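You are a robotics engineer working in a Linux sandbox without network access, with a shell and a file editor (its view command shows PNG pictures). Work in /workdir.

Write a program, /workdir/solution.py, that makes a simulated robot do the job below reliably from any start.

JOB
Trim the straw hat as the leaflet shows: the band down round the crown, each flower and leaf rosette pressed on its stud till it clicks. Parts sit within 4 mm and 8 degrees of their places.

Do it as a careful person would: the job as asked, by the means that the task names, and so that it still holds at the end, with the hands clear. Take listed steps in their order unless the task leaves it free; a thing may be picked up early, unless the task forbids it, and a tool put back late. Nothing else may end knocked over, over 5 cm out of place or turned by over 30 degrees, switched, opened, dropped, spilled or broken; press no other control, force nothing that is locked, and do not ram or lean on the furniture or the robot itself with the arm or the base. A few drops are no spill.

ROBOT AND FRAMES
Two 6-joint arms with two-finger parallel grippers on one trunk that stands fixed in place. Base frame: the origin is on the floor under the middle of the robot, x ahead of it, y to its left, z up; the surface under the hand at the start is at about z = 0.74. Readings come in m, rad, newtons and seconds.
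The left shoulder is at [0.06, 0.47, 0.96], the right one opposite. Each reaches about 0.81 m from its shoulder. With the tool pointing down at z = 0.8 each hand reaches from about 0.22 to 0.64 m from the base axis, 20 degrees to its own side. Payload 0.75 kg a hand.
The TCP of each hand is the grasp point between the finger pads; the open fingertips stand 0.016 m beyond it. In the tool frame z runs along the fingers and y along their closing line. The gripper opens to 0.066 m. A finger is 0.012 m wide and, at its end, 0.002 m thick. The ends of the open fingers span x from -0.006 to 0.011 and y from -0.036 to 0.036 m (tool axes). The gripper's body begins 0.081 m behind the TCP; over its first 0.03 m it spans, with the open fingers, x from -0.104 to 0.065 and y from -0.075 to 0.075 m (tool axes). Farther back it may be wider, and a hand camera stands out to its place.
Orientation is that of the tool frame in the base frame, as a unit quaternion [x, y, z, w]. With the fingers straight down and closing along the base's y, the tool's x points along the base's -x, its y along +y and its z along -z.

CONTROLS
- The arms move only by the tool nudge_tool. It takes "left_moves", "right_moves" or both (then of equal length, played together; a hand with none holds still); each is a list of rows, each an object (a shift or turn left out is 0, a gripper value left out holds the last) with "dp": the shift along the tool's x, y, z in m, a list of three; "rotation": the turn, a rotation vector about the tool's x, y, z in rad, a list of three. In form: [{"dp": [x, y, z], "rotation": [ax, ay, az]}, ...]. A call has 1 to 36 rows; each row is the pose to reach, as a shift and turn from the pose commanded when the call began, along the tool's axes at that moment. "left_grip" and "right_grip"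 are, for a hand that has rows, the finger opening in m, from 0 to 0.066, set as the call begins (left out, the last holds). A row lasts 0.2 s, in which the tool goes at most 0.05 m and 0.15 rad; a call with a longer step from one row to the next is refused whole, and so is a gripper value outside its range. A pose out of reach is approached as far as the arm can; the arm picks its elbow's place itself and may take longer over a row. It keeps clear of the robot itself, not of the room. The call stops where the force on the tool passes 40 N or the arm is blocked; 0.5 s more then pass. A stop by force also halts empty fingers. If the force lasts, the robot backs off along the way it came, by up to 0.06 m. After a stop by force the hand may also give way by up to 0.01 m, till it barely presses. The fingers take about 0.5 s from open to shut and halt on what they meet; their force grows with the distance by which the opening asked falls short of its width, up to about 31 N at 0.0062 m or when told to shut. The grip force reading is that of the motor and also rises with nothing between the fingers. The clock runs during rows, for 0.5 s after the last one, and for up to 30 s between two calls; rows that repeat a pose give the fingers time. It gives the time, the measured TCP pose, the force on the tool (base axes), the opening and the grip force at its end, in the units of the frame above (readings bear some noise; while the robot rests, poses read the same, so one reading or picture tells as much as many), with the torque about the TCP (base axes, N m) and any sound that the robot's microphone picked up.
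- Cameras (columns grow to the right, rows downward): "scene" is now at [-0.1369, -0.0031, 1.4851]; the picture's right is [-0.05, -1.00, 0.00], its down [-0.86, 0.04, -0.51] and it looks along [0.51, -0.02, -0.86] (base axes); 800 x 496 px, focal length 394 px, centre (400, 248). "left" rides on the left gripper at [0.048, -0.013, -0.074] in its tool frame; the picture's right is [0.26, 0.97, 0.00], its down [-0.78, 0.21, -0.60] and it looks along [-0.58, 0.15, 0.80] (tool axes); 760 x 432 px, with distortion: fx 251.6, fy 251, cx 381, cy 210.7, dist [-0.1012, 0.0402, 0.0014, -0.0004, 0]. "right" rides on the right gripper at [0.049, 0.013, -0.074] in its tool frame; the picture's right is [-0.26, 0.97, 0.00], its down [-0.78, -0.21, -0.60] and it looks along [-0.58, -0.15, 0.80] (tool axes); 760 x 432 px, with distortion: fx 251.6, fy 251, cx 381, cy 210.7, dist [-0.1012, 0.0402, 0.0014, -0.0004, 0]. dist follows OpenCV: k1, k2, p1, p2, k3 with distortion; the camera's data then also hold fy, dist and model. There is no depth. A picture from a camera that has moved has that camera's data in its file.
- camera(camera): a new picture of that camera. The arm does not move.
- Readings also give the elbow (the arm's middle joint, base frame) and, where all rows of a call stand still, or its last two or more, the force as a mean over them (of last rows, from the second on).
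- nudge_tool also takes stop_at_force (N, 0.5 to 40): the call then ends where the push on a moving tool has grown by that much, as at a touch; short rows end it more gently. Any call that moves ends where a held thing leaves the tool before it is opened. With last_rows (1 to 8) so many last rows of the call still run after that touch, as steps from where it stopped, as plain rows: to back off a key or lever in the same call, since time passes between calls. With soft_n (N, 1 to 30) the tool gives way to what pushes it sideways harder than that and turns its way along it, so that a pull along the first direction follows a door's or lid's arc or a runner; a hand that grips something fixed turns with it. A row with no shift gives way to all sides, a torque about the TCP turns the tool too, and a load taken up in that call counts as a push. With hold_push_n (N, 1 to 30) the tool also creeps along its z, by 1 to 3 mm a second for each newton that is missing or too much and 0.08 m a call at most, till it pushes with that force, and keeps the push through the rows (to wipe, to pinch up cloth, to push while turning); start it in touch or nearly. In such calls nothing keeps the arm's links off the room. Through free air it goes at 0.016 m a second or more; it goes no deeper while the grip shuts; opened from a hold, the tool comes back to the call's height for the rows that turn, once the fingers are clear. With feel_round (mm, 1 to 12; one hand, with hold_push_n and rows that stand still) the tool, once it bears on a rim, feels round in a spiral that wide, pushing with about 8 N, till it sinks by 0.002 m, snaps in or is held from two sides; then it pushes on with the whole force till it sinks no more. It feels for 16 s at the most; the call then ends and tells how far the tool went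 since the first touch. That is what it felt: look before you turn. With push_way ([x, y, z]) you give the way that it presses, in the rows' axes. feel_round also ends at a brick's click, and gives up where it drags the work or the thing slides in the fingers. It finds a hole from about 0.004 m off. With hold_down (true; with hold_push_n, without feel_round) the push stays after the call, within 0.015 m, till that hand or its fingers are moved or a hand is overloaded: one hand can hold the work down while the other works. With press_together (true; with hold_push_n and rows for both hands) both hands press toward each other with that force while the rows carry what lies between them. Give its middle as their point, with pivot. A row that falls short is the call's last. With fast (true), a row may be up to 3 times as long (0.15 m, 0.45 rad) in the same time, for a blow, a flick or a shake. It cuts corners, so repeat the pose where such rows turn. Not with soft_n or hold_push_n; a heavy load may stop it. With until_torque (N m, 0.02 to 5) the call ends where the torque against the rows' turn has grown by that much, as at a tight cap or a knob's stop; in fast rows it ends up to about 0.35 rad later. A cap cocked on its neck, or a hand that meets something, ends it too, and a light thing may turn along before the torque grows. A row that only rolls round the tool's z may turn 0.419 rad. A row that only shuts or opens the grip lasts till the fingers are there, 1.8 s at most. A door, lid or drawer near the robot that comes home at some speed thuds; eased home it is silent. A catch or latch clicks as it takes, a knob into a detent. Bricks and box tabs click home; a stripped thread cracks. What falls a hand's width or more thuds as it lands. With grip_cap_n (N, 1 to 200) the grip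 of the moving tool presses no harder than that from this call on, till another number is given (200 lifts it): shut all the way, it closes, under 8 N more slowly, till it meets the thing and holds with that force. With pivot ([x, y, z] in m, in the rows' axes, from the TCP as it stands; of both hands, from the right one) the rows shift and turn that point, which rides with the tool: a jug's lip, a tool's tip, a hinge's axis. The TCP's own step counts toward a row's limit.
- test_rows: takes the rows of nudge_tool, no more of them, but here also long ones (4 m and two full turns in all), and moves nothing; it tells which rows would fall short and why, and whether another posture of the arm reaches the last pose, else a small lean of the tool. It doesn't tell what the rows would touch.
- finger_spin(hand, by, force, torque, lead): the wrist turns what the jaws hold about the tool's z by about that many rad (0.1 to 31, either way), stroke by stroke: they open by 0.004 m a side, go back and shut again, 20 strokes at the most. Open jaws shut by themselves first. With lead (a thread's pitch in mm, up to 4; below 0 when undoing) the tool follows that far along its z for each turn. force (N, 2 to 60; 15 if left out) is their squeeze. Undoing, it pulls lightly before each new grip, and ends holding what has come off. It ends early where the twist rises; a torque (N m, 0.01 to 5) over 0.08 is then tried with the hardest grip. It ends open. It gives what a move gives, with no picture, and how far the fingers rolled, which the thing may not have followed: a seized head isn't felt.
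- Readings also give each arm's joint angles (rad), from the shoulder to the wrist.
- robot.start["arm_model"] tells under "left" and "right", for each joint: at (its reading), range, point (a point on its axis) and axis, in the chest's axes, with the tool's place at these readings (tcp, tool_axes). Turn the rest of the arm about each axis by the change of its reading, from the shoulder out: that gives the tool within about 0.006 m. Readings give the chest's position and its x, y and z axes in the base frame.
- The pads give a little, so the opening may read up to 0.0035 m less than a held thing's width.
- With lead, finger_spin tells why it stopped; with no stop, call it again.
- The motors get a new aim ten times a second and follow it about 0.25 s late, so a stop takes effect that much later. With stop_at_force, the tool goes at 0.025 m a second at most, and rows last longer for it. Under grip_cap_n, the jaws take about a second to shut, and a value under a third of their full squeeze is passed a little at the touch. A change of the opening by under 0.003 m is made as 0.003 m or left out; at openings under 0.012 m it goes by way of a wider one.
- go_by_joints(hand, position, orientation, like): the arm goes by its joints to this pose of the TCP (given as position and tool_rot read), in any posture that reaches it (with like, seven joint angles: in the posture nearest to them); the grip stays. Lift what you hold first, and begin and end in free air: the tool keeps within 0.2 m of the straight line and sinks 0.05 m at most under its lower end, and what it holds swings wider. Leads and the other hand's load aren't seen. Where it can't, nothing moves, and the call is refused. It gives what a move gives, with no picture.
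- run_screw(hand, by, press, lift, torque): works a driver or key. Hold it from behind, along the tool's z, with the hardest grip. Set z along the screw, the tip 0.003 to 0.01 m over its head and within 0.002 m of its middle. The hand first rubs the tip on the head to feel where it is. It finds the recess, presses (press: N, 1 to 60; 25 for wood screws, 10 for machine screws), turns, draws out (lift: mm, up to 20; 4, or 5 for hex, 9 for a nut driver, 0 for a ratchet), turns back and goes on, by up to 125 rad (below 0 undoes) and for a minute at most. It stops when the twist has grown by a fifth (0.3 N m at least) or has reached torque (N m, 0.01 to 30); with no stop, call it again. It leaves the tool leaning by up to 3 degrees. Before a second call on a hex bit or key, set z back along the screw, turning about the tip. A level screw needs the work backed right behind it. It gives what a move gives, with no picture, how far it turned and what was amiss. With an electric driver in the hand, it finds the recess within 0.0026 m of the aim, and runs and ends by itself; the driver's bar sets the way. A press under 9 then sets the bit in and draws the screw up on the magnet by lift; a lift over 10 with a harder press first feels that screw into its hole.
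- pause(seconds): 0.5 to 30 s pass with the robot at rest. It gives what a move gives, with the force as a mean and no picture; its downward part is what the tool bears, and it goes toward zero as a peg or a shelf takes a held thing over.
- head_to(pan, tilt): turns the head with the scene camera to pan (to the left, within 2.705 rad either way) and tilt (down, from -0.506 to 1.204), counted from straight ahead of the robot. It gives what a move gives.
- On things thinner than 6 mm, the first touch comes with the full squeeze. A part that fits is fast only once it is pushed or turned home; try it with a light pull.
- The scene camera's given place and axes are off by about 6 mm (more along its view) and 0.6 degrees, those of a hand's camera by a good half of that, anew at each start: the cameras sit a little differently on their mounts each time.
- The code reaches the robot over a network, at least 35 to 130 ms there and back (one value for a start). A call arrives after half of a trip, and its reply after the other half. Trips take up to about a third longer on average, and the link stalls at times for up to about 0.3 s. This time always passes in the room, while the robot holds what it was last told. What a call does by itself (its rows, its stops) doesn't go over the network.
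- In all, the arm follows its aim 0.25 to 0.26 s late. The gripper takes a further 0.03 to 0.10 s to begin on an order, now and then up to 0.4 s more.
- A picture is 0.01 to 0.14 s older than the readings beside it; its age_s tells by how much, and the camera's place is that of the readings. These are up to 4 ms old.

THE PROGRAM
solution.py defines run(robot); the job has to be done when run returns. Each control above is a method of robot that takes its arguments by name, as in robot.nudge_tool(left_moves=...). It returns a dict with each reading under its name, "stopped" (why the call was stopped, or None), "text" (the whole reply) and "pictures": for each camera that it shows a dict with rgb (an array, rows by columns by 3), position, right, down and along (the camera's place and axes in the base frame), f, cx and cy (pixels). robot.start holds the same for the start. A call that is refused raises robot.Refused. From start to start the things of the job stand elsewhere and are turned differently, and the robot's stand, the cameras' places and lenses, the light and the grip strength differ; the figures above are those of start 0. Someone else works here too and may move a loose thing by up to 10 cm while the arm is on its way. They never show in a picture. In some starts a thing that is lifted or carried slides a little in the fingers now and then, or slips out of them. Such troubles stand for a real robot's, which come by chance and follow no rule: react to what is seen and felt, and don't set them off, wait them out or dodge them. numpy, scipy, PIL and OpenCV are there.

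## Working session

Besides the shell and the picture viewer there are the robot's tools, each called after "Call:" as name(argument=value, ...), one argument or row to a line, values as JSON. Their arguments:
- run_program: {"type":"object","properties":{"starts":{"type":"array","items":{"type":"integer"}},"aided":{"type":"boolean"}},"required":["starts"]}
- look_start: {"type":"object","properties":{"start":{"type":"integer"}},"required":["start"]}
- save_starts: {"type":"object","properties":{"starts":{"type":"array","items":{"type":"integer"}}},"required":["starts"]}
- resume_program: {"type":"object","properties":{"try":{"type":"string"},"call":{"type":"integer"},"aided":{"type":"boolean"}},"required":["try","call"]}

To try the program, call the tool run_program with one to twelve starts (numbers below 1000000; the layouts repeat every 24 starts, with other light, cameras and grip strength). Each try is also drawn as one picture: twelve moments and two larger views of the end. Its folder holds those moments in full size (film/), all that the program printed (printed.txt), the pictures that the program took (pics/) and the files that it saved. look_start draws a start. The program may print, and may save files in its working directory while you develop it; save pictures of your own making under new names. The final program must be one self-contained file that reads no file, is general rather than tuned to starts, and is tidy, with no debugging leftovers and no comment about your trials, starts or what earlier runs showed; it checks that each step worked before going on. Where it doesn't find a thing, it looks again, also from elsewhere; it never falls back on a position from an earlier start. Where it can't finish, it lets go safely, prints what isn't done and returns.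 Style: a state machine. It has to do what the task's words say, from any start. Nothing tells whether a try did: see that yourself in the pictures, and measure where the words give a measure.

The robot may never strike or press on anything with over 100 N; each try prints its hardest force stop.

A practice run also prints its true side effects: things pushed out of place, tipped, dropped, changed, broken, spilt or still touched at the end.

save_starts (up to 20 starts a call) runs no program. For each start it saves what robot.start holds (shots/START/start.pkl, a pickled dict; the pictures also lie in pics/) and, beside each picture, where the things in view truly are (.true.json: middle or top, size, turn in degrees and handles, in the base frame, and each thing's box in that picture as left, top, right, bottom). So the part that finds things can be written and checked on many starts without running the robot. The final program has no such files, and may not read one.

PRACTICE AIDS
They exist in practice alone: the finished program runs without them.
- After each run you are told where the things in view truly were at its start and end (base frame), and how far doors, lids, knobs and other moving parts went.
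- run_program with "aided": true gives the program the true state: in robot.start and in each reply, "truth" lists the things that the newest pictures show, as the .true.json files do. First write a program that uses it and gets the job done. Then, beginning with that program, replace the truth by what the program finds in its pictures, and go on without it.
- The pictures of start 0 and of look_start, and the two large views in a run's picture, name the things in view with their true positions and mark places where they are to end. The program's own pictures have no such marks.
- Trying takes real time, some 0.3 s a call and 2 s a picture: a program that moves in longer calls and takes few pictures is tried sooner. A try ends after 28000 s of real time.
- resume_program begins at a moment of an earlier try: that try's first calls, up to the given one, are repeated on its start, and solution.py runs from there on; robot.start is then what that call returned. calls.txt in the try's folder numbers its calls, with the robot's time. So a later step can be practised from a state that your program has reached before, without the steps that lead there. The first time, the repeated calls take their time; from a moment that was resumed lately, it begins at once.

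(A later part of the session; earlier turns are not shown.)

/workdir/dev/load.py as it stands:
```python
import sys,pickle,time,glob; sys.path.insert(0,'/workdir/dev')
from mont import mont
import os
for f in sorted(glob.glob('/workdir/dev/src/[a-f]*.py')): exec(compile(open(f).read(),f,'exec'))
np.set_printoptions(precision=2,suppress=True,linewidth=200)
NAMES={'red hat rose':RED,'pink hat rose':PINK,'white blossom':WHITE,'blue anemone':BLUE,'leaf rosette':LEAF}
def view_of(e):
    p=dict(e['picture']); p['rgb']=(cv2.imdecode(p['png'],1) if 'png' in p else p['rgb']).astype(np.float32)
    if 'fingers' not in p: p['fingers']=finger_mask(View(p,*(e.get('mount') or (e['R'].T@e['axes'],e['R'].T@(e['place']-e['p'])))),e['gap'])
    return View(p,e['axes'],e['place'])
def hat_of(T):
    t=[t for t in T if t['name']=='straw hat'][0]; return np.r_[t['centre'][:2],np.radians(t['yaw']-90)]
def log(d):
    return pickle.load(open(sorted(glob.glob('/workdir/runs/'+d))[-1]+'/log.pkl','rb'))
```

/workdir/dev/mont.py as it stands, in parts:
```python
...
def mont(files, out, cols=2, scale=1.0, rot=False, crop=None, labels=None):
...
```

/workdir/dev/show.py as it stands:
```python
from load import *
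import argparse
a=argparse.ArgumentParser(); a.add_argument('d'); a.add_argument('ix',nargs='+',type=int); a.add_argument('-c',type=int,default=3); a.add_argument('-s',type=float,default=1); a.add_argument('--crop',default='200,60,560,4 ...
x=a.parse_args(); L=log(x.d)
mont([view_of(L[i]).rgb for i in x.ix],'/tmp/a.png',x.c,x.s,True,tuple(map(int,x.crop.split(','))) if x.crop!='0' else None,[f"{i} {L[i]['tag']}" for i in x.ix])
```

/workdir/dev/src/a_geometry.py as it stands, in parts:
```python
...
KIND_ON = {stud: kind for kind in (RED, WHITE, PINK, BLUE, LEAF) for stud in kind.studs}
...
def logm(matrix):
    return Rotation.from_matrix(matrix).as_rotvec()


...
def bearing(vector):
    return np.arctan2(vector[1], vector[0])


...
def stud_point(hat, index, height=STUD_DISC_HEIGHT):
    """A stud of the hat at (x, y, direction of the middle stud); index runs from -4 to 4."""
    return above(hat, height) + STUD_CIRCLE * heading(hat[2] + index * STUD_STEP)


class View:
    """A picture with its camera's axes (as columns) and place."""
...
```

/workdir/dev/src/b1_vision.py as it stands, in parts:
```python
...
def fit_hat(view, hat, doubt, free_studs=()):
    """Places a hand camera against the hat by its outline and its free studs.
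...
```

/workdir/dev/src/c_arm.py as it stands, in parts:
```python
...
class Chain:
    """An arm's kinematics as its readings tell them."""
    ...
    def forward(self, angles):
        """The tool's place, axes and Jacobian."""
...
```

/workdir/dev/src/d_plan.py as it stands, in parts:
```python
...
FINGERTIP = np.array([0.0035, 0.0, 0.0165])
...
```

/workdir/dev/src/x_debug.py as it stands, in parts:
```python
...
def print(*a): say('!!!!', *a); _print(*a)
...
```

```bash
cd /workdir/runs; grep -v "leaflet\|flowers\|   cal" 022_start21/out.txt | cut -c1-200 | head -190
```

```text
t=0 call=0 pic=0 prepare
t=11 call=8 pic=0 calibrate_arms
   hat [456.6 -19.3] 14.5 true ([0.452, -0.024], 14.0)
t=157 call=110 pic=22 fetch_band
   held band 23 [396.  272.2 863.   -0.3  -1. ] hat [456.6 -19.3] ([0.394, 0.269, 0.864], 0)
t=189 call=120 pic=24 lower_band
   held band 25 [457.1 -22.2 866.   -0.4  -0.5] hat [457.5 -19.2] ([0.451, -0.026, 0.867], 0)
   held band 27 [457.8 -20.5 845.6  -0.   -0.3] hat [457.5 -19.1] ([0.453, -0.024, 0.846], 1)
   held band 29 [458.9 -22.1 815.3  -0.1   0.7] hat [457.8 -19.4] ([0.453, -0.026, 0.817], 1)
t=212 call=134 pic=30 check_band
   band False [459.4 -21.8 801.4   4.9   9. ] ([0.454, -0.026, 0.803], 10)
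t=252 call=156 pic=34 fetch_band
   held band 35 [463.2 -24.6 856.6  -3.1   2.2] hat [457.  -19.2] ([0.457, -0.028, 0.858], 4)
t=276 call=169 pic=36 lower_band
   held band 37 [458.2  -9.3 867.3  -5.7   3.1] hat [462.  -24.4] ([0.454, -0.025, 0.866], 4)
   held band 39 [464.7 -36.4 840.9   2.9  -0.5] hat [461.9 -24.5] ([0.459, -0.041, 0.841], 3)
   held band 41 [463.3 -26.1 844.   -0.2  -0.3] hat [462.2 -24.5] ([0.457, -0.03, 0.844], 1)
   held band 43 [463.7 -27.6 815.7  -0.2   0.6] hat [462.5 -25.1] ([0.458, -0.032, 0.817], 1)
t=307 call=190 pic=44 check_band
   band False [461.5 -25.8 802.3   4.8   9.1] ([0.458, -0.03, 0.803], 11)
t=347 call=211 pic=48 fetch_band
   held band 49 [467.3 -31.3 857.5  -2.9   1.8] hat [460.1 -23. ] ([0.461, -0.035, 0.86], 4)
t=367 call=221 pic=50 lower_band
   held band 51 [461.5 -27.6 866.5  -3.6   2.5] hat [466.4 -29.3] ([0.456, -0.032, 0.867], 4)
   held band 53 [468.6 -31.5 844.    0.2  -0.3] hat [466.5 -29.4] ([0.463, -0.036, 0.845], 1)
   held band 55 [468.3 -30.5 844.4   0.   -0.2] hat [466.7 -29.4] ([0.462, -0.035, 0.845], 1)
   held band 57 [467.9 -32.3 814.4  -0.1   1.5] hat [466.7 -29.8] ([0.462, -0.036, 0.816], 2)
t=390 call=239 pic=58 check_band
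   band False [467.4 -32.3 802.1   3.9   9.2] ([0.463, -0.037, 0.803], 10)
t=430 call=260 pic=62 fetch_band
   held band 63 [472.  -34.6 864.   -3.5   2.6] hat [465.8 -29.7] ([0.466, -0.038, 0.865], 4)
t=454 call=272 pic=64 lower_band
   held band 65 [469.2 -23.2 871.5  -4.1   1.6] hat [472.2 -34.2] ([0.463, -0.036, 0.872], 4)
   held band 67 [474.8 -44.  843.4   1.1   1. ] hat [472.1 -34.2] ([0.469, -0.049, 0.844], 2)
   held band 69 [474.3 -36.5 843.1  -0.1  -0.1] hat [472.3 -34.2] ([0.468, -0.041, 0.844], 1)
   held band 71 [474.3 -36.3 843.2  -0.1  -0.1] hat [472.3 -34.2] ([0.468, -0.041, 0.844], 1)
   held band 73 [475.8 -37.8 848.9  -0.3  -0.5] hat [471.9 -34.3] ([0.47, -0.042, 0.85], 0)
   held band 75 [473.  -35.5 843.    0.1  -0.1] hat [472.1 -34.3] ([0.467, -0.04, 0.844], 1)
   held band 77 [473.2 -37.  815.9  -0.2   0.4] hat [471.9 -34.4] ([0.467, -0.041, 0.817], 1)
t=503 call=308 pic=78 check_band
   band False [470.4 -36.9 804.9   7.4   7.8] ([0.467, -0.04, 0.804], 12)
t=544 call=330 pic=82 fetch_band
   held band 83 [474.6 -39.1 861.1  -0.3  -1.1] hat [469.6 -32.4] ([0.469, -0.043, 0.863], 0)
t=567 call=342 pic=84 lower_band
   held band 85 [471.  -35.1 867.9  -0.   -0.4] hat [474.7 -37.7] ([0.464, -0.039, 0.869], 0)
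   held band 87 [475.2 -40.  845.2  -0.2  -0.4] hat [474.5 -37.6] ([0.47, -0.044, 0.846], 0)
   held band 89 [477.2 -40.  845.2  -0.2  -0.3] hat [474.9 -37.9] ([0.471, -0.044, 0.846], 1)
   held band 91 [476.4 -40.5 845.3  -0.4  -0.1] hat [474.5 -37.8] ([0.471, -0.045, 0.846], 1)
   held band 93 [475.8 -38.3 843.4   0.2  -0.1] hat [474.5 -37.7] ([0.47, -0.043, 0.844], 1)
   held band 95 [476.6 -41.  815.6  -0.3   0.7] hat [475.4 -38.5] ([0.471, -0.045, 0.817], 1)
t=604 call=371 pic=96 check_band
   band False [476.4 -40.5 801.5   4.8   9. ] ([0.472, -0.045, 0.803], 11)
t=645 call=393 pic=100 fetch_band
   held band 101 [482.  -44.4 857.6  -3.1   1.5] hat [474.2 -37.7] ([0.476, -0.048, 0.86], 4)
t=677 call=409 pic=102 lower_band
   held band 103 [476.  -41.2 868.8  -3.8   1.8] hat [481.6 -44.2] ([0.47, -0.045, 0.868], 4)
   held band 105 [483.2 -46.7 843.2   0.6   0.3] hat [481.6 -44.1] ([0.477, -0.051, 0.844], 1)
   held band 107 [483.3 -45.8 840.    0.3   0.3] hat [481.7 -44.2] ([0.477, -0.05, 0.841], 1)
   held band 109 [483.7 -47.2 813.4   0.6   1.9] hat [481.8 -44.7] ([0.478, -0.052, 0.815], 2)
t=715 call=433 pic=110 check_band
   band False [483.6 -47.3 801.5   4.8   9. ] ([0.479, -0.052, 0.803], 11)
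t=756 call=455 pic=114 fetch_band
   held band 115 [488.3 -41.2 856.1   5.5  -0.2] hat [481.3 -44.6] ([0.482, -0.047, 0.859], 5)
t=791 call=469 pic=116 lower_band
   held band 117 [477.1 -38.2 868.4   5.4   3.8] hat [487.8 -37.5] ([0.476, -0.046, 0.868], 6)
   held band 119 [492.8 -37.3 842.4  -1.3  -0.1] hat [487.  -37.5] ([0.488, -0.044, 0.844], 1)
   held band 121 [487.2 -36.  844.3   0.1  -0.3] hat [487.4 -37.4] ([0.483, -0.043, 0.845], 0)
   held band 123 [486.4 -40.3 809.6   0.4  -0.3] hat [488.4 -37.5] ([0.482, -0.044, 0.812], 0)
t=820 call=490 pic=124 check_band
   band True [489.7 -36.2 761.1   0.1   0.4] ([0.485, -0.042, 0.76], 0)
t=859 call=512 pic=128 turn_hat
   stroke ('left', 3, array([449.2, -62.9,  39.2]))
   hat [447.  -65.7] 37.0 true ([0.441, -0.071], 36.0)
t=962 call=568 pic=138 turn_hat
   stroke ('right', 4, array([ 456.5, -116.3,   61.2]))
      .. 580 nudge_tool stopped in row 15 (right hand): the held thing left the tool; the commanded pose is now the measured one ['stopped in row 15 (right hand): the held thing left the tool; the com
   hat [458.4 -95.6] 54.0 true ([0.452, -0.101], 53.0)
t=1056 call=623 pic=148 turn_hat
   stroke ('left', 2, array([ 413. , -115.4,   78.6]))
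   hat [ 408.8 -121.4] 76.0 true ([0.403, -0.126], 75.0)
t=1144 call=676 pic=158 turn_hat
   stroke ('right', 4, array([ 434.4, -162.8,  100.7]))
      .. 685 nudge_tool stopped in row 1 (right hand): the force on the tool passed its limit at 45 N (the readings are from after the stop); the commanded pose is now the measured one ['stopped in ro
   hat [ 408.8 -108.2] 73.9 true ([0.403, -0.113], 73.0)
t=1232 call=729 pic=168 turn_hat
   stroke ('right', 4, array([ 436.2, -148.9,   98.5]))
      .. 741 nudge_tool stopped in row 4 (right hand): the held thing left the tool; the commanded pose is now the measured one ['stopped in row 4 (right hand): the held thing left the tool; the comma
   hat [ 413.7 -102.3] 74.1 true ([0.408, -0.107], 74.0)
t=1327 call=783 pic=178 turn_hat
   stroke ('right', 4, array([ 440.9, -143.1,   98.7]))
      .. 795 nudge_tool stopped in row 4 (right hand): the held thing left the tool; the commanded pose is now the measured one ['stopped in row 4 (right hand): the held thing left the tool; the comma
   hat [416.4 -93.9] 74.9 true ([0.411, -0.098], 74.0)
t=1424 call=838 pic=188 turn_hat
   stroke ('right', 4, array([ 443. , -134.9,   99.5]))
      .. 850 nudge_tool stopped in row 3 (right hand): the held thing left the tool; the commanded pose is now the measured one ['stopped in row 3 (right hand): the held thing left the tool; the comma
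   hat [418.9 -83.8] 74.4 true ([0.413, -0.088], 74.0)
t=1522 call=893 pic=198 turn_hat
   stroke ('right', 4, array([ 445.9, -124.7,   99.1]))
      .. 906 nudge_tool stopped in row 5 (right hand): the force on the tool passed its limit at 40 N (the readings are from after the stop); the commanded pose is now the measured one ['stopped in ro
   hat [426.2 -75.6] 74.9 true ([0.421, -0.08], 74.0)
t=1628 call=951 pic=208 turn_hat
   stroke ('right', 4, array([ 452.7, -116.6,   99.6]))
      .. 964 nudge_tool stopped in row 1 (right hand): the force on the tool passed its limit at 40 N (the readings are from after the stop); the commanded pose is now the measured one ['stopped in ro
   hat [445.  -96.4] 86.6 true ([0.439, -0.101], 86.0)
t=1734 call=1010 pic=218 turn_hat
   stroke ('right', 4, array([ 463.1, -143.4,  111. ]))
      .. 1023 nudge_tool stopped in row 3 (right hand): the held thing left the tool; the commanded pose is now the measured one ['stopped in row 3 (right hand): the held thing left the tool; the comm
   hat [447.1 -88.8] 85.9 true ([0.441, -0.094], 85.0)
t=1835 call=1067 pic=228 turn_hat
   stroke ('right', 4, array([ 465.6, -135.4,  110.5]))
      .. 1079 nudge_tool stopped in row 1 (right hand): the force on the tool passed its limit at 48 N (the readings are from after the stop); the commanded pose is now the measured one ['stopped in r
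   hat [ 481.1 -115.4] 98.7 true ([0.475, -0.121], 98.0)
t=1937 call=1124 pic=238 turn_hat
   stroke ('right', 1, array([ 425.4, -128.2,  121.9]))
   hat [ 475.6 -121. ] 100.3 true ([0.469, -0.126], 100.0)
t=2043 call=1182 pic=248 turn_hat
   stroke ('right', 1, array([ 418.6, -133.3,  123.3]))
      .. 1196 nudge_tool stopped in row 8 (right hand): the held thing left the tool; the commanded pose is now the measured one ['stopped in row 8 (right hand): the held thing left the tool; the comm
   hat [ 477.1 -122.7] 101.6 true ([0.471, -0.128], 101.0)
t=2148 call=1239 pic=258 turn_hat
   stroke ('right', 1, array([ 419.1, -134.7,  124.4]))
      .. 1252 nudge_tool stopped in row 1 (right hand): the force on the tool passed its limit at 40 N (the readings are from after the stop); the commanded pose is now the measured one ['stopped in r
!!!! turn_hat: the hat and its studs were not found
t=2431 call=1410 pic=290 recover
t=2431 call=1410 pic=290 survey
   hat [ 433.9 -152.2] 114.4 true ([0.427, -0.157], 114.0)
t=2640 call=1548 pic=318 fetch_flower right red rose [ 471.1 -326.7  740. ] lean 0.42 stud 0 merit -0.2
      .. 1553 nudge_tool stopped in row 8 (right hand): the force on the tool passed its limit at 42 N (the readings are from after the stop); the commanded pose is now the measured one ['stopped in r
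!!!! fetch_flower: the fingers met something on the way down
t=2651 call=1553 pic=319 recover
t=2651 call=1553 pic=319 survey
   hat [ 433.9 -152.1] 114.4 true ([0.427, -0.157], 114.0)
t=2779 call=1640 pic=337 fetch_flower right red rose [ 471.2 -326.8  740. ] lean 0.42 stud 0 merit -0.2
      .. 1648 nudge_tool stopped in row 6 (right hand): the force on the tool passed its limit at 44 N (the readings are from after the stop); the commanded pose is now the measured one ['stopped in r
!!!! fetch_flower: the fingers met something on the way down
t=2801 call=1648 pic=338 recover
t=2801 call=1648 pic=338 survey
!!!! survey: the hat and its studs were not found
t=3113 call=1850 pic=378 recover
t=3113 call=1850 pic=378 survey
   hat [ 433.9 -152.2] 114.5 true ([0.427, -0.157], 114.0)
t=3240 call=1935 pic=396 fetch_flower right red rose [ 471.1 -326.8  740. ] lean 0.42 stud 0 merit -0.2
      .. 1943 nudge_tool stopped in row 7 (right hand): the force on the tool passed its limit at 43 N (the readings are from after the stop); the commanded pose is now the measured one ['stopped in r
!!!! fetch_flower: the fingers met something on the way down
t=3262 call=1943 pic=397 recover
t=3262 call=1943 pic=397 survey
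      .. 2020 nudge_tool None ['left hand out of reach, approached as far as the arm can: row 1 (row 1: joint 2 at its end (1 is at the shoulder); short by 0.009 m and 0.017 rad)'] [-4.   2.5  3.5] [ 
!!!! survey: the left arm was stopped on its way
t=3377 call=2020 pic=413 recover
t=3377 call=2020 pic=413 survey
   hat [ 433.9 -152.1] 114.4 true ([0.427, -0.157], 114.0)
t=3495 call=2101 pic=431 fetch_flower right red rose [ 471.2 -326.8  740. ] lean 0.42 stud 0 merit -0.2
      .. 2109 nudge_tool stopped in row 7 (right hand): the force on the tool passed its limit at 43 N (the readings are from after the stop); the commanded pose is now the measured one ['stopped in r
!!!! fetch_flower: the fingers met something on the way down
t=3517 call=2109 pic=432 recover
t=3517 call=2109 pic=432 survey
!!!! survey: the hat and its studs were not found
t=3826 call=2310 pic=472 recover
t=3826 call=2310 pic=472 survey
   hat [ 433.9 -152.2] 114.4 true ([0.427, -0.157], 114.0)
t=3951 call=2393 pic=490 fetch_flower right red rose [ 471.1 -327.3  740. ] lean 0.42 stud 0 merit -0.2
      .. 2401 nudge_tool stopped in row 7 (right hand): the force on the tool passed its limit at 43 N (the readings are from after the stop); the commanded pose is now the measured one ['stopped in r
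!!!! fetch_flower: the fingers met something on the way down
t=3973 call=2401 pic=491 recover
t=3973 call=2401 pic=491 finish
!!!! Not done: the red rose on stud 0, the white blossom on stud -1, the white blossom on stud 1, the pink rose on stud -2, the pink rose on stud 2, the blue anemone on stud -3, the blue anemone on st
END t=3982 {'band': 7, 'turn': 19, 'trouble': 9, ('recovery', np.int64(1)): 9, 'survey': 8, 'red rose': 5}
```

```bash
cd /workdir/dev; rm -f /tmp/a.png; python show.py 022_start21 158 159 168 169 318 337 -c 3 -s 1.2 --crop 150,30,610,432; cat > m.py <<'E'
from load import *
L=log('022_start21')
for i in (128,129,138,139,158,159,168,169,238,239,318,337):
    e=L[i]; print(i,e['tag'],e['h'],(e['p']*1000).round(1),np.degrees(e['picture']['angles']).round(),e['R'][:,2].round(2),np.degrees(bearing(-e['R'][:,0])).round(),e['gap'])
E
python m.py; grep "^      \.\." ../runs/022_start21/out.txt | cut -c1-60,250-500 | head -20
```

```text
128 turn_hat left [463.5  74.9 878.2] [ 44.  48.  48.   3.  82. -31.] [ 0.01 -0.01 -1.  ] -75.0 0.0243
129 turn_hat left [462.8  75.1 788.2] [ 44.  54.  55.   3.  70. -32.] [ 0.01 -0.   -1.  ] -76.0 0.0243
138 turn_hat right [340.5 -20.5 875.5] [57. 40. 66. -0. 76. 79.] [ 0.  0. -1.] -23.0 0.0245
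139 turn_hat right [339.4 -22.3 783.8] [57. 48. 71. -0. 64. 79.] [-0.01 -0.01 -1.  ] -23.0 0.0245
158 turn_hat right [ 297.  -153.7  872.9] [ 52.  17. 106.  -1.  59.  35.] [-0.   -0.01 -1.  ] 16.0 0.0238
159 turn_hat right [ 295.8 -154.6  785. ] [ 52.  28. 110.  -1.  45.  36.] [-0.   -0.01 -1.  ] 16.0 0.0238
168 turn_hat right [ 296.3 -137.2  873.8] [ 54.  19. 103.  -1.  60.  39.] [-0. -0. -1.] 14.0 0.0241
169 turn_hat right [ 296.  -136.2  782.7] [ 54.  30. 106.  -1.  46.  39.] [-0.   -0.01 -1.  ] 14.0 0.0241
238 turn_hat right [409.3 -22.9 872.4] [ 51.  49.  51.  -0.  82. 102.] [ 0.01  0.01 -1.  ] -51.0 0.0241
239 turn_hat right [408.8 -26.8 775.8] [ 51.  56.  56.  -0.  71. 101.] [-0. -0. -1.] -51.0 0.0241
318 fetch_flower right [ 465.  -325.9  799.8] [ 10.  28. 108.  34.  43. -96.] [ 0.05  0.39 -0.92] 79.0 0.0659
337 fetch_flower right [ 467.1 -326.3  799.5] [  9.  29. 108.  34.  43. -96.] [ 0.06  0.39 -0.92] 79.0 0.0655
      .. 580 nudge_tool stopped in row 15 (right hand): the 1] [-0.1 -1.1  0.5]
      .. 685 nudge_tool stopped in row 1 (right hand): the fs limit at 45 N (the readings are from after the stop); the commanded pose is now the me'] [1.  0.6 1. ] [ 0.8 -0.4  0.6]
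      .. 741 nudge_tool stopped in row 4 (right hand): the h. ] [1.3 1.9 1.8]
      .. 795 nudge_tool stopped in row 4 (right hand): the h.1] [-0.6 -0.8  1.1]
      .. 850 nudge_tool stopped in row 3 (right hand): the h.4] [-0.2  0.7  0.3]
      .. 906 nudge_tool stopped in row 5 (right hand): the fs limit at 40 N (the readings are from after the stop); the commanded pose is now the me'] [1.5 0.4 0.1] [-1.1 -3.   1.2]
      .. 964 nudge_tool stopped in row 1 (right hand): the fs limit at 40 N (the readings are from after the stop); the commanded pose is now the me'] [ 1.4 -0.1  0.3] [-0.4 -0.4 -0.2]
      .. 1023 nudge_tool stopped in row 3 (right hand): the ] [0.6 0.7 1.8]
      .. 1079 nudge_tool stopped in row 1 (right hand): the ts limit at 48 N (the readings are from after the stop); the commanded pose is now the me'] [1.  0.1 0.6] [0.5 1.  1.6]
      .. 1196 nudge_tool stopped in row 8 (right hand): the 0.5] [0.4 0.8 3.8]
      .. 1252 nudge_tool stopped in row 1 (right hand): the ts limit at 40 N (the readings are from after the stop); the commanded pose is now the me'] [ 1.9 -0.5  0.1] [0.6 0.5 1.8]
      .. 1553 nudge_tool stopped in row 8 (right hand): the ts limit at 42 N (the readings are from after the stop); the commanded pose is now the me'] [0.3 0.2 1.5] [-2.1  0.1  5.3]
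      .. 1648 nudge_tool stopped in row 6 (right hand): the ts limit at 44 N (the readings are from after the stop); the commanded pose is now the me'] [1.6 0.4 0.5] [ 1.1  0.8 -0.2]
      .. 1943 nudge_tool stopped in row 7 (right hand): the ts limit at 43 N (the readings are from after the stop); the commanded pose is now the me'] [ 0.8 -0.2 -0.2] [ 0.1 -0.6 -1.5]
      .. 2020 nudge_tool None ['left hand out of reach, appr
      .. 2109 nudge_tool stopped in row 7 (right hand): the ts limit at 43 N (the readings are from after the stop); the commanded pose is now the me'] [-0.8  0.3 -1.2] [-2.2  0.5  4.5]
      .. 2401 nudge_tool stopped in row 7 (right hand): the ts limit at 43 N (the readings are from after the stop); the commanded pose is now the me'] [1.4 0.7 0.8] [-1.1  0.   5.8]
```

View /tmp/a.png

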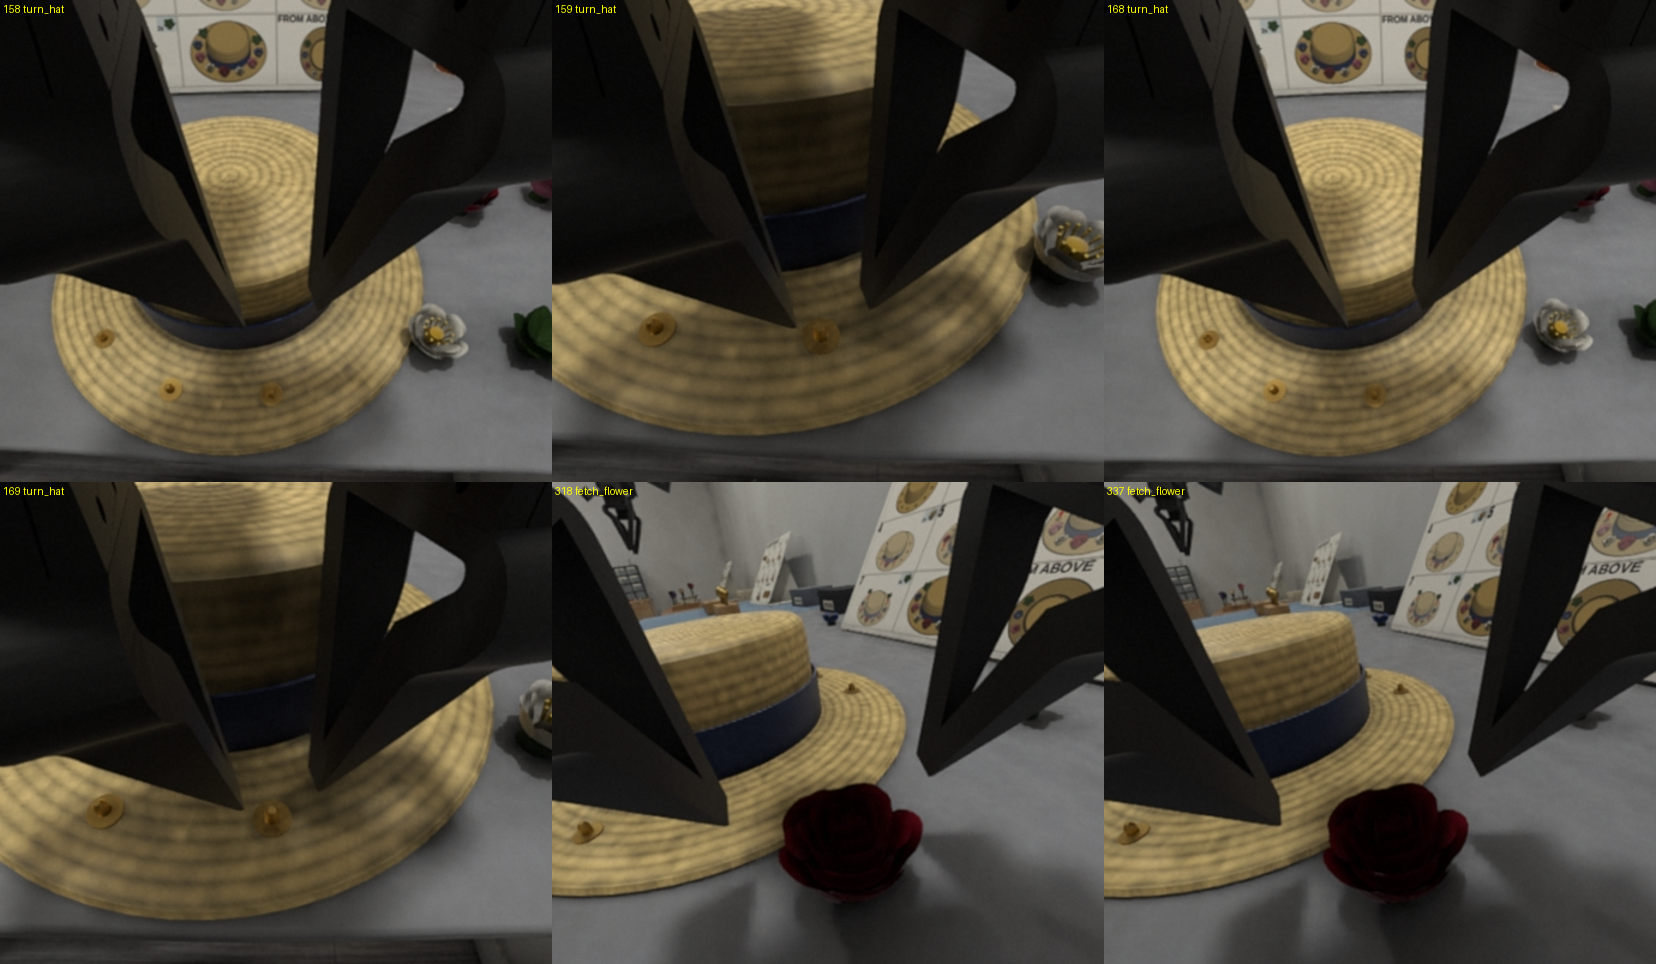

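```bash
cd /workdir/dev; cat > m.py <<'E'
from load import *
L=log('022_start21')
for i in (128,129,138,139,148,149,158,159,168,169,178,179,238,239,248,249,318,337):
    e=L[i]; v=view_of(e)
    r=fit_hat(v,e['hat'],(0.005,0.02),list(KIND_ON))
    if r is None: print(i,'none'); continue
    w=r[0]
    tip=e['p']+e['R']@FINGERTIP
    loc=v.axes.T@(tip-v.place); tip2=w.place+w.axes@loc
    print(i,e['h'],'tip',(tip*1000).round(1),'corr',((tip2-tip)*1000).round(1),np.degrees(logm(w.axes@v.axes.T)).round(2),np.degrees(e['picture']['angles']).round())
E
python m.py; sed -n 676,692p ../runs/022_start21/calls.txt; python - <<'E'
import pickle,numpy as np
s=pickle.load(open('/workdir/shots/0/start.pkl','rb'))
for h in ('left','right'): print(np.degrees(s['arm_model'][h]['range']).round())
E
```

```text
128 left tip [462.7  78.2 861.6] corr [3.6 0.5 0.1] [ 0.06  0.12 -1.85] [ 44.  48.  48.   3.  82. -31.]
129 left tip [462.1  78.4 771.7] corr [4.1 1.2 0.1] [-0.01  0.12 -1.67] [ 44.  54.  55.   3.  70. -32.]
138 right tip [337.2 -19.1 859. ] corr [1.4 1.5 0.4] [-0.04  0.1  -0.18] [57. 40. 66. -0. 76. 79.]
139 right tip [336.1 -21.1 767.3] corr [0.9 0.6 0.6] [-0.13 -0.03 -0.11] [57. 48. 71. -0. 64. 79.]
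148 left tip [409.8  13.7 855.5] corr [-0.3 -0.6  0. ] [ 0.04 -0.   -0.17] [ 52.  54.  39.   3.  86. -14.]
149 left tip [409.8  13.1 766.1] corr [ 0.6  0.5 -0.1] [-0.14  0.13 -0.03] [ 52.  59.  46.   3.  74. -14.]
158 right tip [ 293.6 -154.8  856.4] corr [ 0.7  1.  -0.2] [-0.03  0.1  -0.37] [ 52.  17. 106.  -1.  59.  35.]
159 right tip [ 292.4 -155.7  768.5] corr [0.5 1.2 0. ] [-0.16  0.17 -0.27] [ 52.  28. 110.  -1.  45.  36.]
168 right tip [ 292.9 -138.   857.3] corr [1.  1.1 0.1] [-0.09  0.16 -0.24] [ 54.  19. 103.  -1.  60.  39.]
169 right tip [ 292.6 -137.1  766.2] corr [0.1 0.9 0.1] [-0.14  0.09 -0.19] [ 54.  30. 106.  -1.  46.  39.]
178 right tip [ 296.7 -130.5  857.8] corr [1.  0.9 0. ] [-0.05  0.16 -0.29] [ 54.  20. 101.  -1.  61.  39.]
179 right tip [ 297.2 -131.5  766.7] corr [0.2 1.4 0. ] [-0.12  0.13 -0.34] [ 54.  31. 105.  -1.  47.  39.]
238 right tip [407.3 -20.  856. ] corr [2.4 0.9 1.1] [ 0.09  0.19 -0.2 ] [ 51.  49.  51.  -0.  82. 102.]
239 right tip [406.6 -24.1 759.3] corr [1.1 0.9 0.6] [-0.05  0.13 -0.18] [ 51.  56.  56.  -0.  71. 101.]
248 right tip [396.5 -29.5 849.3] corr [2.2 1.  1. ] [ 0.08  0.18 -0.17] [ 52.  46.  56.  -0.  80. 100.]
249 right tip [396.1 -31.9 756. ] corr [0.9 0.7 0.8] [ 0.15  0.29 -0.08] [ 51.  54.  61.  -0.  68. 100.]
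318 right tip [ 465.3 -322.6  783.3] corr [ 0.2  0.7 -0.1] [ 0.18  0.19 -0.06] [ 10.  28. 108.  34.  43. -96.]
337 right tip [ 467.5 -323.   782.9] corr [ 0.6  0.8 -0.3] [0.18 0.21 0.1 ] [  9.  29. 108.  34.  43. -96.]
676 1143.9 s camera
677 1147.6 s nudge_tool
678 1148.8 s nudge_tool
679 1148.9 s camera
680 1151.4 s nudge_tool
681 1151.5 s camera
682 1154.4 s nudge_tool
683 1158.0 s nudge_tool
684 1161.4 s nudge_tool
685 1162.2 s nudge_tool
686 1163.8 s nudge_tool
687 1166.5 s nudge_tool
688 1167.2 s go_by_joints
689 1169.6 s nudge_tool
690 1170.8 s nudge_tool
691 1171.6 s nudge_tool
692 1171.7 s camera
[[-175.  175.]
 [-104.   70.]
 [   0.    0.]
 [   2.  178.]
 [-175.  175.]
 [-105.  126.]
 [-175.  175.]]
[[-175.  175.]
 [-104.   70.]
 [   0.    0.]
 [   2.  178.]
 [-175.  175.]
 [-105.  126.]
 [-175.  175.]]
```

```bash
cd /workdir; cp solution.py dev/solution_022.py; cat > solution.py <<'E'
def run(robot):
    print({k: v for k, v in robot.start.items() if k.startswith('right')})
    robot.camera(camera='right')
    robot.head_to(pan=-0.3, tilt=1.15)
    robot.camera(camera='scene')
E
```

```text
(no output)
```

Call:
resume_program(
  try="022_start21",
  call=683,
  aided=true,
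)

```text
start 21: the program ran to its end; ended at 1159 s after 3 calls; force stops 0; side effects: ht hat is still touched; picture: runs/023_start21/film.png
truly, at the start (base frame, m): straw hat middle [0.452, -0.024, 0.778], turned 104.0 degrees; blue hat band middle [0.395, 0.27, 0.756], turned -92.0 degrees; leaf rosette middle [0.325, -0.339, 0.752], turned -21.0 degrees; blue anemone middle [0.454, -0.511, 0.751], turned 154.0 degrees; pink hat rose middle [0.569, 0.216, 0.756], turned -79.0 degrees; white blossom middle [0.612, -0.38, 0.751], turned 60.0 degrees; red hat rose middle [0.462, -0.333, 0.758], turned -83.0 degrees; white blossom middle [0.328, -0.255, 0.751], turned 106.0 degrees; pink hat rose middle [0.486, -0.427, 0.756], turned 54.0 degrees; blue anemone middle [0.695, 0.204, 0.751], turned 153.0 degrees; leaf rosette middle [0.623, -0.277, 0.752], turned 169.0 degrees
truly, at the end (base frame, m): straw hat middle [0.404, -0.125, 0.778], turned 165.0 degrees; blue hat band middle [0.403, -0.125, 0.76], turned -9.0 degrees; leaf rosette middle [0.325, -0.339, 0.752], turned -21.0 degrees; blue anemone middle [0.454, -0.511, 0.751], turned 154.0 degrees; pink hat rose middle [0.569, 0.216, 0.756], turned -79.0 degrees; white blossom middle [0.612, -0.38, 0.751], turned 60.0 degrees; red hat rose middle [0.462, -0.333, 0.758], turned -83.0 degrees; white blossom middle [0.324, -0.264, 0.751], turned 103.0 degrees; pink hat rose middle [0.486, -0.427, 0.756], turned 54.0 degrees; blue anemone middle [0.695, 0.204, 0.751], turned 153.0 degrees; leaf rosette middle [0.623, -0.277, 0.752], turned 169.0 degrees
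{'right_position': [0.2967, -0.1667, 0.7588], 'right_tool_rot': [-0.151, 0.988, -0.016, -0.009], 'right_force': [-6.6, -9.2, 26.7], 'right_ft_torque': [-0.15, 0.28, 0.0], 'right_finger_gap': 0.023, 'right_finger_force': 0.0, 'right_joint angles': [0.915, 0.522, 0.0, 1.932, -0.016, 0.723, 0.623], 'right_elbow': [0.1831, -0.3111, 1.1899], "right joints allow a turn about the tool's z of": [2.443, -3.665]}
```

```bash
cd /workdir/runs/023_start21; ls pics film; cd /workdir/dev; cat > m.py <<'E'
from load import *
from PIL import Image
fs=sorted(glob.glob('/workdir/runs/023_start21/pics/*.png'))
mont([np.array(Image.open(f).convert('RGB')) for f in fs[-2:]],'/tmp/a.png',2,1.2,False,None,[f[-14:] for f in fs[-2:]])
E
rm -f /tmp/a.png; python m.py
```

```text
film:
00_0s.png
01_33s.png
02_83s.png
03_126s.png
04_193s.png
05_303s.png
06_421s.png
07_644s.png
08_754s.png
09_881s.png
10_1092s.png
11_1159s.png

pics:
744_right.json
744_right.png
746_scene.json
746_scene.png
```

View /tmp/a.png

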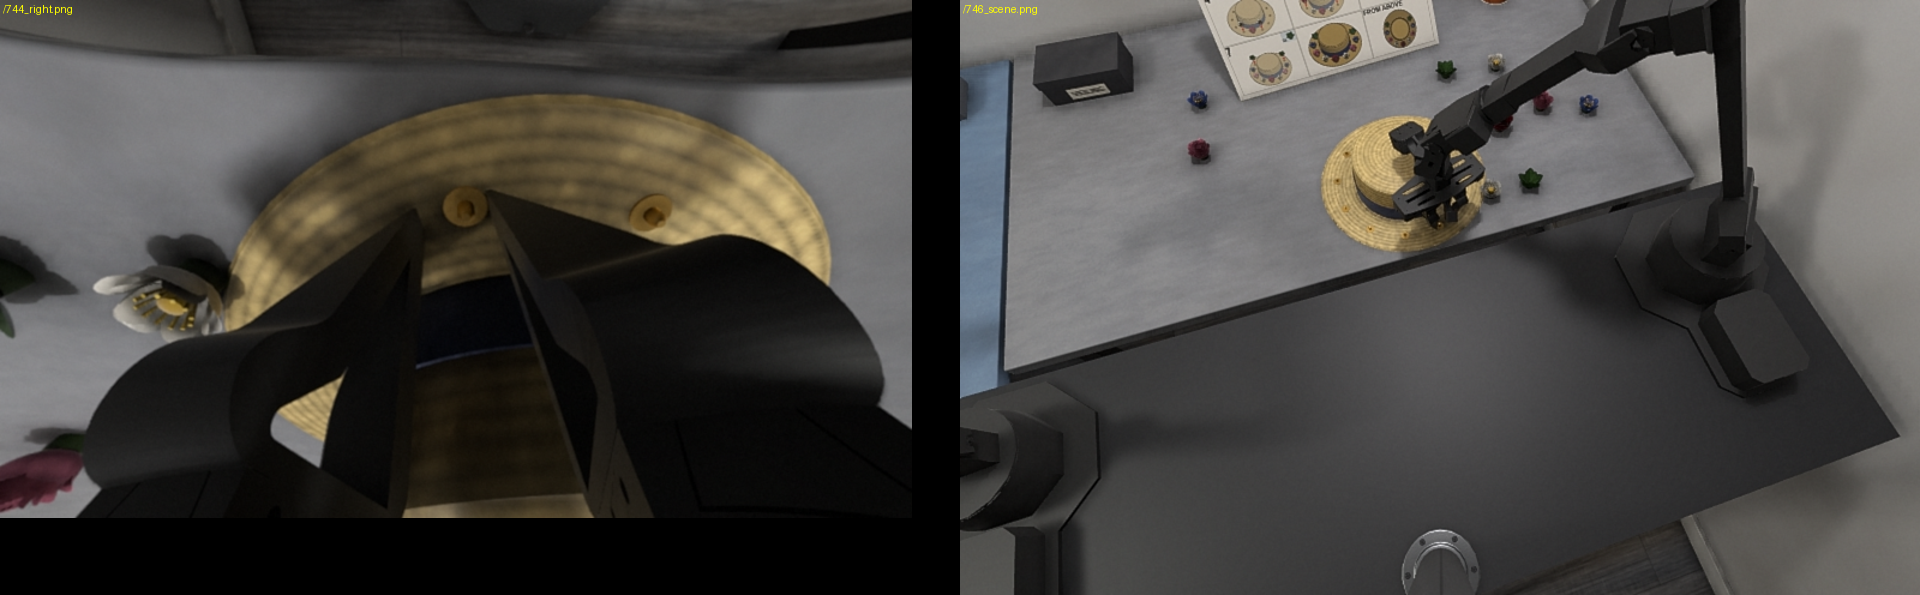

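```bash
cd /workdir/dev; cat > m.py <<'E'
from load import *
from PIL import Image
import json
L=log('022_start21'); e=L[159]
s=pickle.load(open('/workdir/shots/21/start.pkl','rb'))
ch=Chain(s,'right'); a0=e['picture']['angles']; a1=np.array([0.915, 0.522, 1.932, -0.016, 0.723, 0.623])
p0,R0,_=ch.forward(a0); p1,R1,_=ch.forward(a1)
print(np.degrees(a0),np.degrees(a1),p0,p1)
tip=e['p']+e['R']@FINGERTIP
print(tip*1000,(tip+(p1+R1@FINGERTIP)-(p0+R0@FINGERTIP))*1000)
rgb=np.array(Image.open('/workdir/runs/023_start21/pics/744_right.png').convert('RGB')).astype(np.float32)
v=view_of(e); pic=dict(v.picture,rgb=rgb*v.rgb[100:400,:60].mean((0,1))/v.rgb[100:400,:60].mean()) 
dR=R1@R0.T
pic['rgb']=rgb
w=View(pic,dR@v.axes,v.place+(p1+R1@e['mount'][1])-(p0+R0@e['mount'][1]))
r=fit_hat(w,e['hat'],(0.005,0.02),list(KIND_ON)); w2=r[0]
loc=v.axes.T@(tip-v.place); print((w.place+w.axes@loc)*1000,(w2.place+w2.axes@loc)*1000, stud_point(e['hat'],4)*1000)
E
python m.py
```

```text
[ 52.33  27.69 110.    -0.87  45.18  35.65] [ 52.43  29.91 110.7   -0.92  41.42  35.7 ] [ 0.3  -0.17  0.78] [ 0.3  -0.17  0.76]
[ 292.4  -155.67  768.5 ] [ 292.31 -154.71  750.72]
[ 292.29 -154.71  750.76] [ 292.01 -155.18  750.54] [ 292.8  -154.55  744.4 ]
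```

```bash
cd /workdir; cat dev/src/x6.py dev/src/x7.py | head -60; cat runs/015_start9/printed.txt | cut -c1-220 | tail -40; ls runs/015_start9; grep -h -A2 "turn_hat" runs/022_start9/out.txt runs/022_start2/out.txt runs/022_start11/out.txt runs/021_start2/out.txt runs/021_start12/out.txt| cut -c1-160 | head -70
```

```text
TIP = np.array([0.0035, 0, 0.0165])
def band(robot, a, hat):
    c = np.array(thing(robot.start, 'blue hat band')[0]['centre'])
    d = bearing(a.chain.shoulder - hat * [1, 1, 0]); d0 = bearing(a.chain.shoulder - c) - 1.2
    depth = 0.012
    def pose(c, d, h): R = tool_axes(d + np.pi / 2, 0.0); return above(c, h) + 0.0875 * heading(d) - R @ TIP, R
    for d0 in np.arange(0, 6.28, 0.2):
        p, R = pose(c, d0, 0.02)
        if p[0] > 0.3 and a.posture(p, R) is not None and abs(a.posture(p, R)[5]) < 1.5: break
    a.travel(p + 0.03 * UP, R, grip=0.04); a.settle(p + 0.03 * UP, R); snap(a, 'band hover', 'blue hat band')
    a.move(p, R, step=0.006); a.settle(p, R); state(a, 'down', p); a.grip(0, 6); state(a, 'grip', p); snap(a, 'band grip', 'blue hat band')
    a.move(p + 0.12 * UP, R, step=0.012); state(a, 'up', p); snap(a, 'band up', 'blue hat band')
    p, R = pose(hat, d, 0.12); a.travel(p, R); a.settle(p, R); state(a, 'over', p); snap(a, 'band over', 'blue hat band')
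    p, R = pose(hat, d, 0.078); a.move(p, R, step=0.005); state(a, 'lower', p); snap(a, 'band lower', 'blue hat band')
    p, R = pose(hat, d, 0.072); a.move(p, R, step=0.002); state(a, 'lower2', p); snap(a, 'band lower2', 'blue hat band')
    a.grip(0.012, 5); state(a, 'open', p); a.move(p + 0.05 * UP); snap(a, 'band free', 'blue hat band'); park(a)
def go(robot):
    arms, hat = setup(robot, ('left', 'right')); a = arms['right']
    for k, turn, shift, lean in ((4, 1.0, (0, 0), 0.0), (4, 0.5, (0.03, 0.0), 0.25), (1, 0.0, (-0.03, 0.02), 0.0)):
        def pose(hat, h):
            R = tool_axes(hat[2] + k * STUD_STEP + np.pi, lean); return stud_point(hat, k, h) - R @ (TIP + [lean * 0.008, 0, 0]), R
        p, R = pose(hat, 0.03); a.travel(p, R, grip=0.024); a.settle(p, R); v = snap(a, 'pin hover')
        st = find_stud(v, stud_point(hat, k), 0.008); say('stud', None if st is None else (st - stud_point(hat, k)) * 1000)
        off = np.zeros(3) if st is None else st - stud_point(hat, k)
        p, R = pose(hat, 0.0065); a.move(p + off, R, step=0.004); a.settle(p + off, R, 0.001); state(a, 'down', p + off); a.grip(0, 8); state(a, 'grip', p + off); snap(a, 'pin grip')
        for part in range(2):
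            a.follow([(lambda q: (q[0] + off, q[1]))(pose(hat + np.r_[shift, turn] * (part + u) / 2, 0.0075)) for u in np.linspace(0.05, 1, 15)])
            state(a, 'turn', pose(hat + np.r_[shift, turn] * (part + 1) / 2, 0.0075)[0]); snap(a, 'turned', 'straw hat')
        say('wanted', hat + np.r_[shift, turn], np.degrees(hat[2] + turn) + 90)
        a.grip(0.024); a.move(a.pose()[0] + 0.05 * UP); snap(a, 'away', 'straw hat'); hat = true_hat(a.shot)
    park(a); band(robot, arms['left'], hat)
def go(robot):
    a = Arm(robot, 'right'); b = Arm(robot, 'left'); park(a); park(b); a.find_mount(); b.find_mount()
    for x0, y, yaw, lean in [(0.33, -0.03, 0, 0.42), (0.33, -0.03, 0.35, 0.42), (0.33, -0.03, 0.7, 0.42), (0.33, -0.03, 1.57, 0.42), (0.33, -0.03, 0, 0.0), (0.33, -0.25, 2.6, 0.42), (0.33, -0.47, 2.6, 0.42)]:
        R = tool_axes(yaw, lean); a.travel(np.array([x0, y, 0.89]), R)
        o, f, _ = a.chain.forward(a.command)
        rows = [{'dp': (f.T @ (np.array([x0 - 0.005 * n, y, TABLE + 0.023]) - o)).tolist(), 'rotation': [0, 0, 0]} for n in range(34)]
        say(y, yaw, lean, robot.test_rows(right_moves=rows)['text'][:420])
    a.travel(np.array([0.33, -0.14, 0.89]), tool_axes(0.0, 0.0)); b.travel(np.array([0.34, 0.1, 0.98]), tool_axes(-1.57, 0.8)); snap(b, 'side'); LOG[-1]['other'] = a.pose()
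    a.travel(np.array([0.33, -0.14, 0.89]), tool_axes(1.57, 0.0)); snap(b, 'side'); LOG[-1]['other'] = a.pose()
    a.travel(np.array([0.33, -0.14, 0.89]), tool_axes(-1.57, 0.0)); snap(b, 'side'); LOG[-1]['other'] = a.pose()
calls.txt
film
film.png
log.pkl
out.txt
pics
printed.txt
solution.py
trace.npy
t=252 call=155 pic=34 turn_hat
   stroke ('right', 4, array([446.5, -67.7, 116.3]))
   hat [450.4 -73.3] 112.6 true ([0.453, -0.071], 113.0)
t=424 call=254 pic=54 turn_hat
   stroke ('left', -1, array([407.1, -21. , 133.4]))
   hat [393.7 -23. ] 126.7 true ([0.396, -0.021], 127.0)
t=583 call=346 pic=74 turn_hat
   stroke ('right', 4, array([444.4, -13.2, 150.8]))
   hat [453.6 -15.7] 146.4 true ([0.456, -0.014], 146.0)
t=741 call=439 pic=94 turn_hat
   stroke ('right', 1, array([445.9, -65.4, 170.9]))
   hat [448.6 -74.6] 167.3 true ([0.451, -0.072], 167.0)
t=827 call=490 pic=104 turn_hat
   stroke ('right', 4, array([438.8, -18.1, 172.3]))
   hat [444.2 -18.6] 169.9 true ([0.446, -0.016], 170.0)
--
t=227 call=145 pic=32 turn_hat
   stroke ('right', -4, array([377.9, -36.7, 100.4]))
   hat [373.9 -37.2] 100.8 true ([0.372, -0.037], 101.0)
t=322 call=193 pic=42 turn_hat
   stroke ('right', 4, array([419.8, -56.6, 125.3]))
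   hat [425.4 -62.6] 120.1 true ([0.423, -0.062], 121.0)
t=488 call=292 pic=62 turn_hat
   stroke ('right', 3, array([ 441.6, -111.9,  144.3]))
!!!! turn_hat: the hat and its studs were not found
t=739 call=446 pic=94 recover
t=739 call=446 pic=94 survey
--
t=451 call=284 pic=63 turn_hat
   stroke ('left', -3, array([453.6,  16.7, 245.2]))
   hat [453.9  25. ] 248.7 true ([0.458, 0.023], 248.0)
t=712 call=439 pic=95 turn_hat
   stroke ('left', -2, array([450.7,  73.8, 224. ]))
   hat [451.6  80.9] 226.1 true ([0.456, 0.079], 226.0)
t=885 call=541 pic=115 turn_hat
   stroke ('left', -4, array([480.3,  46.6, 214.8]))
!!!! turn_hat: the hat and its studs were not found
t=1140 call=700 pic=147 recover
t=1140 call=700 pic=147 survey
```

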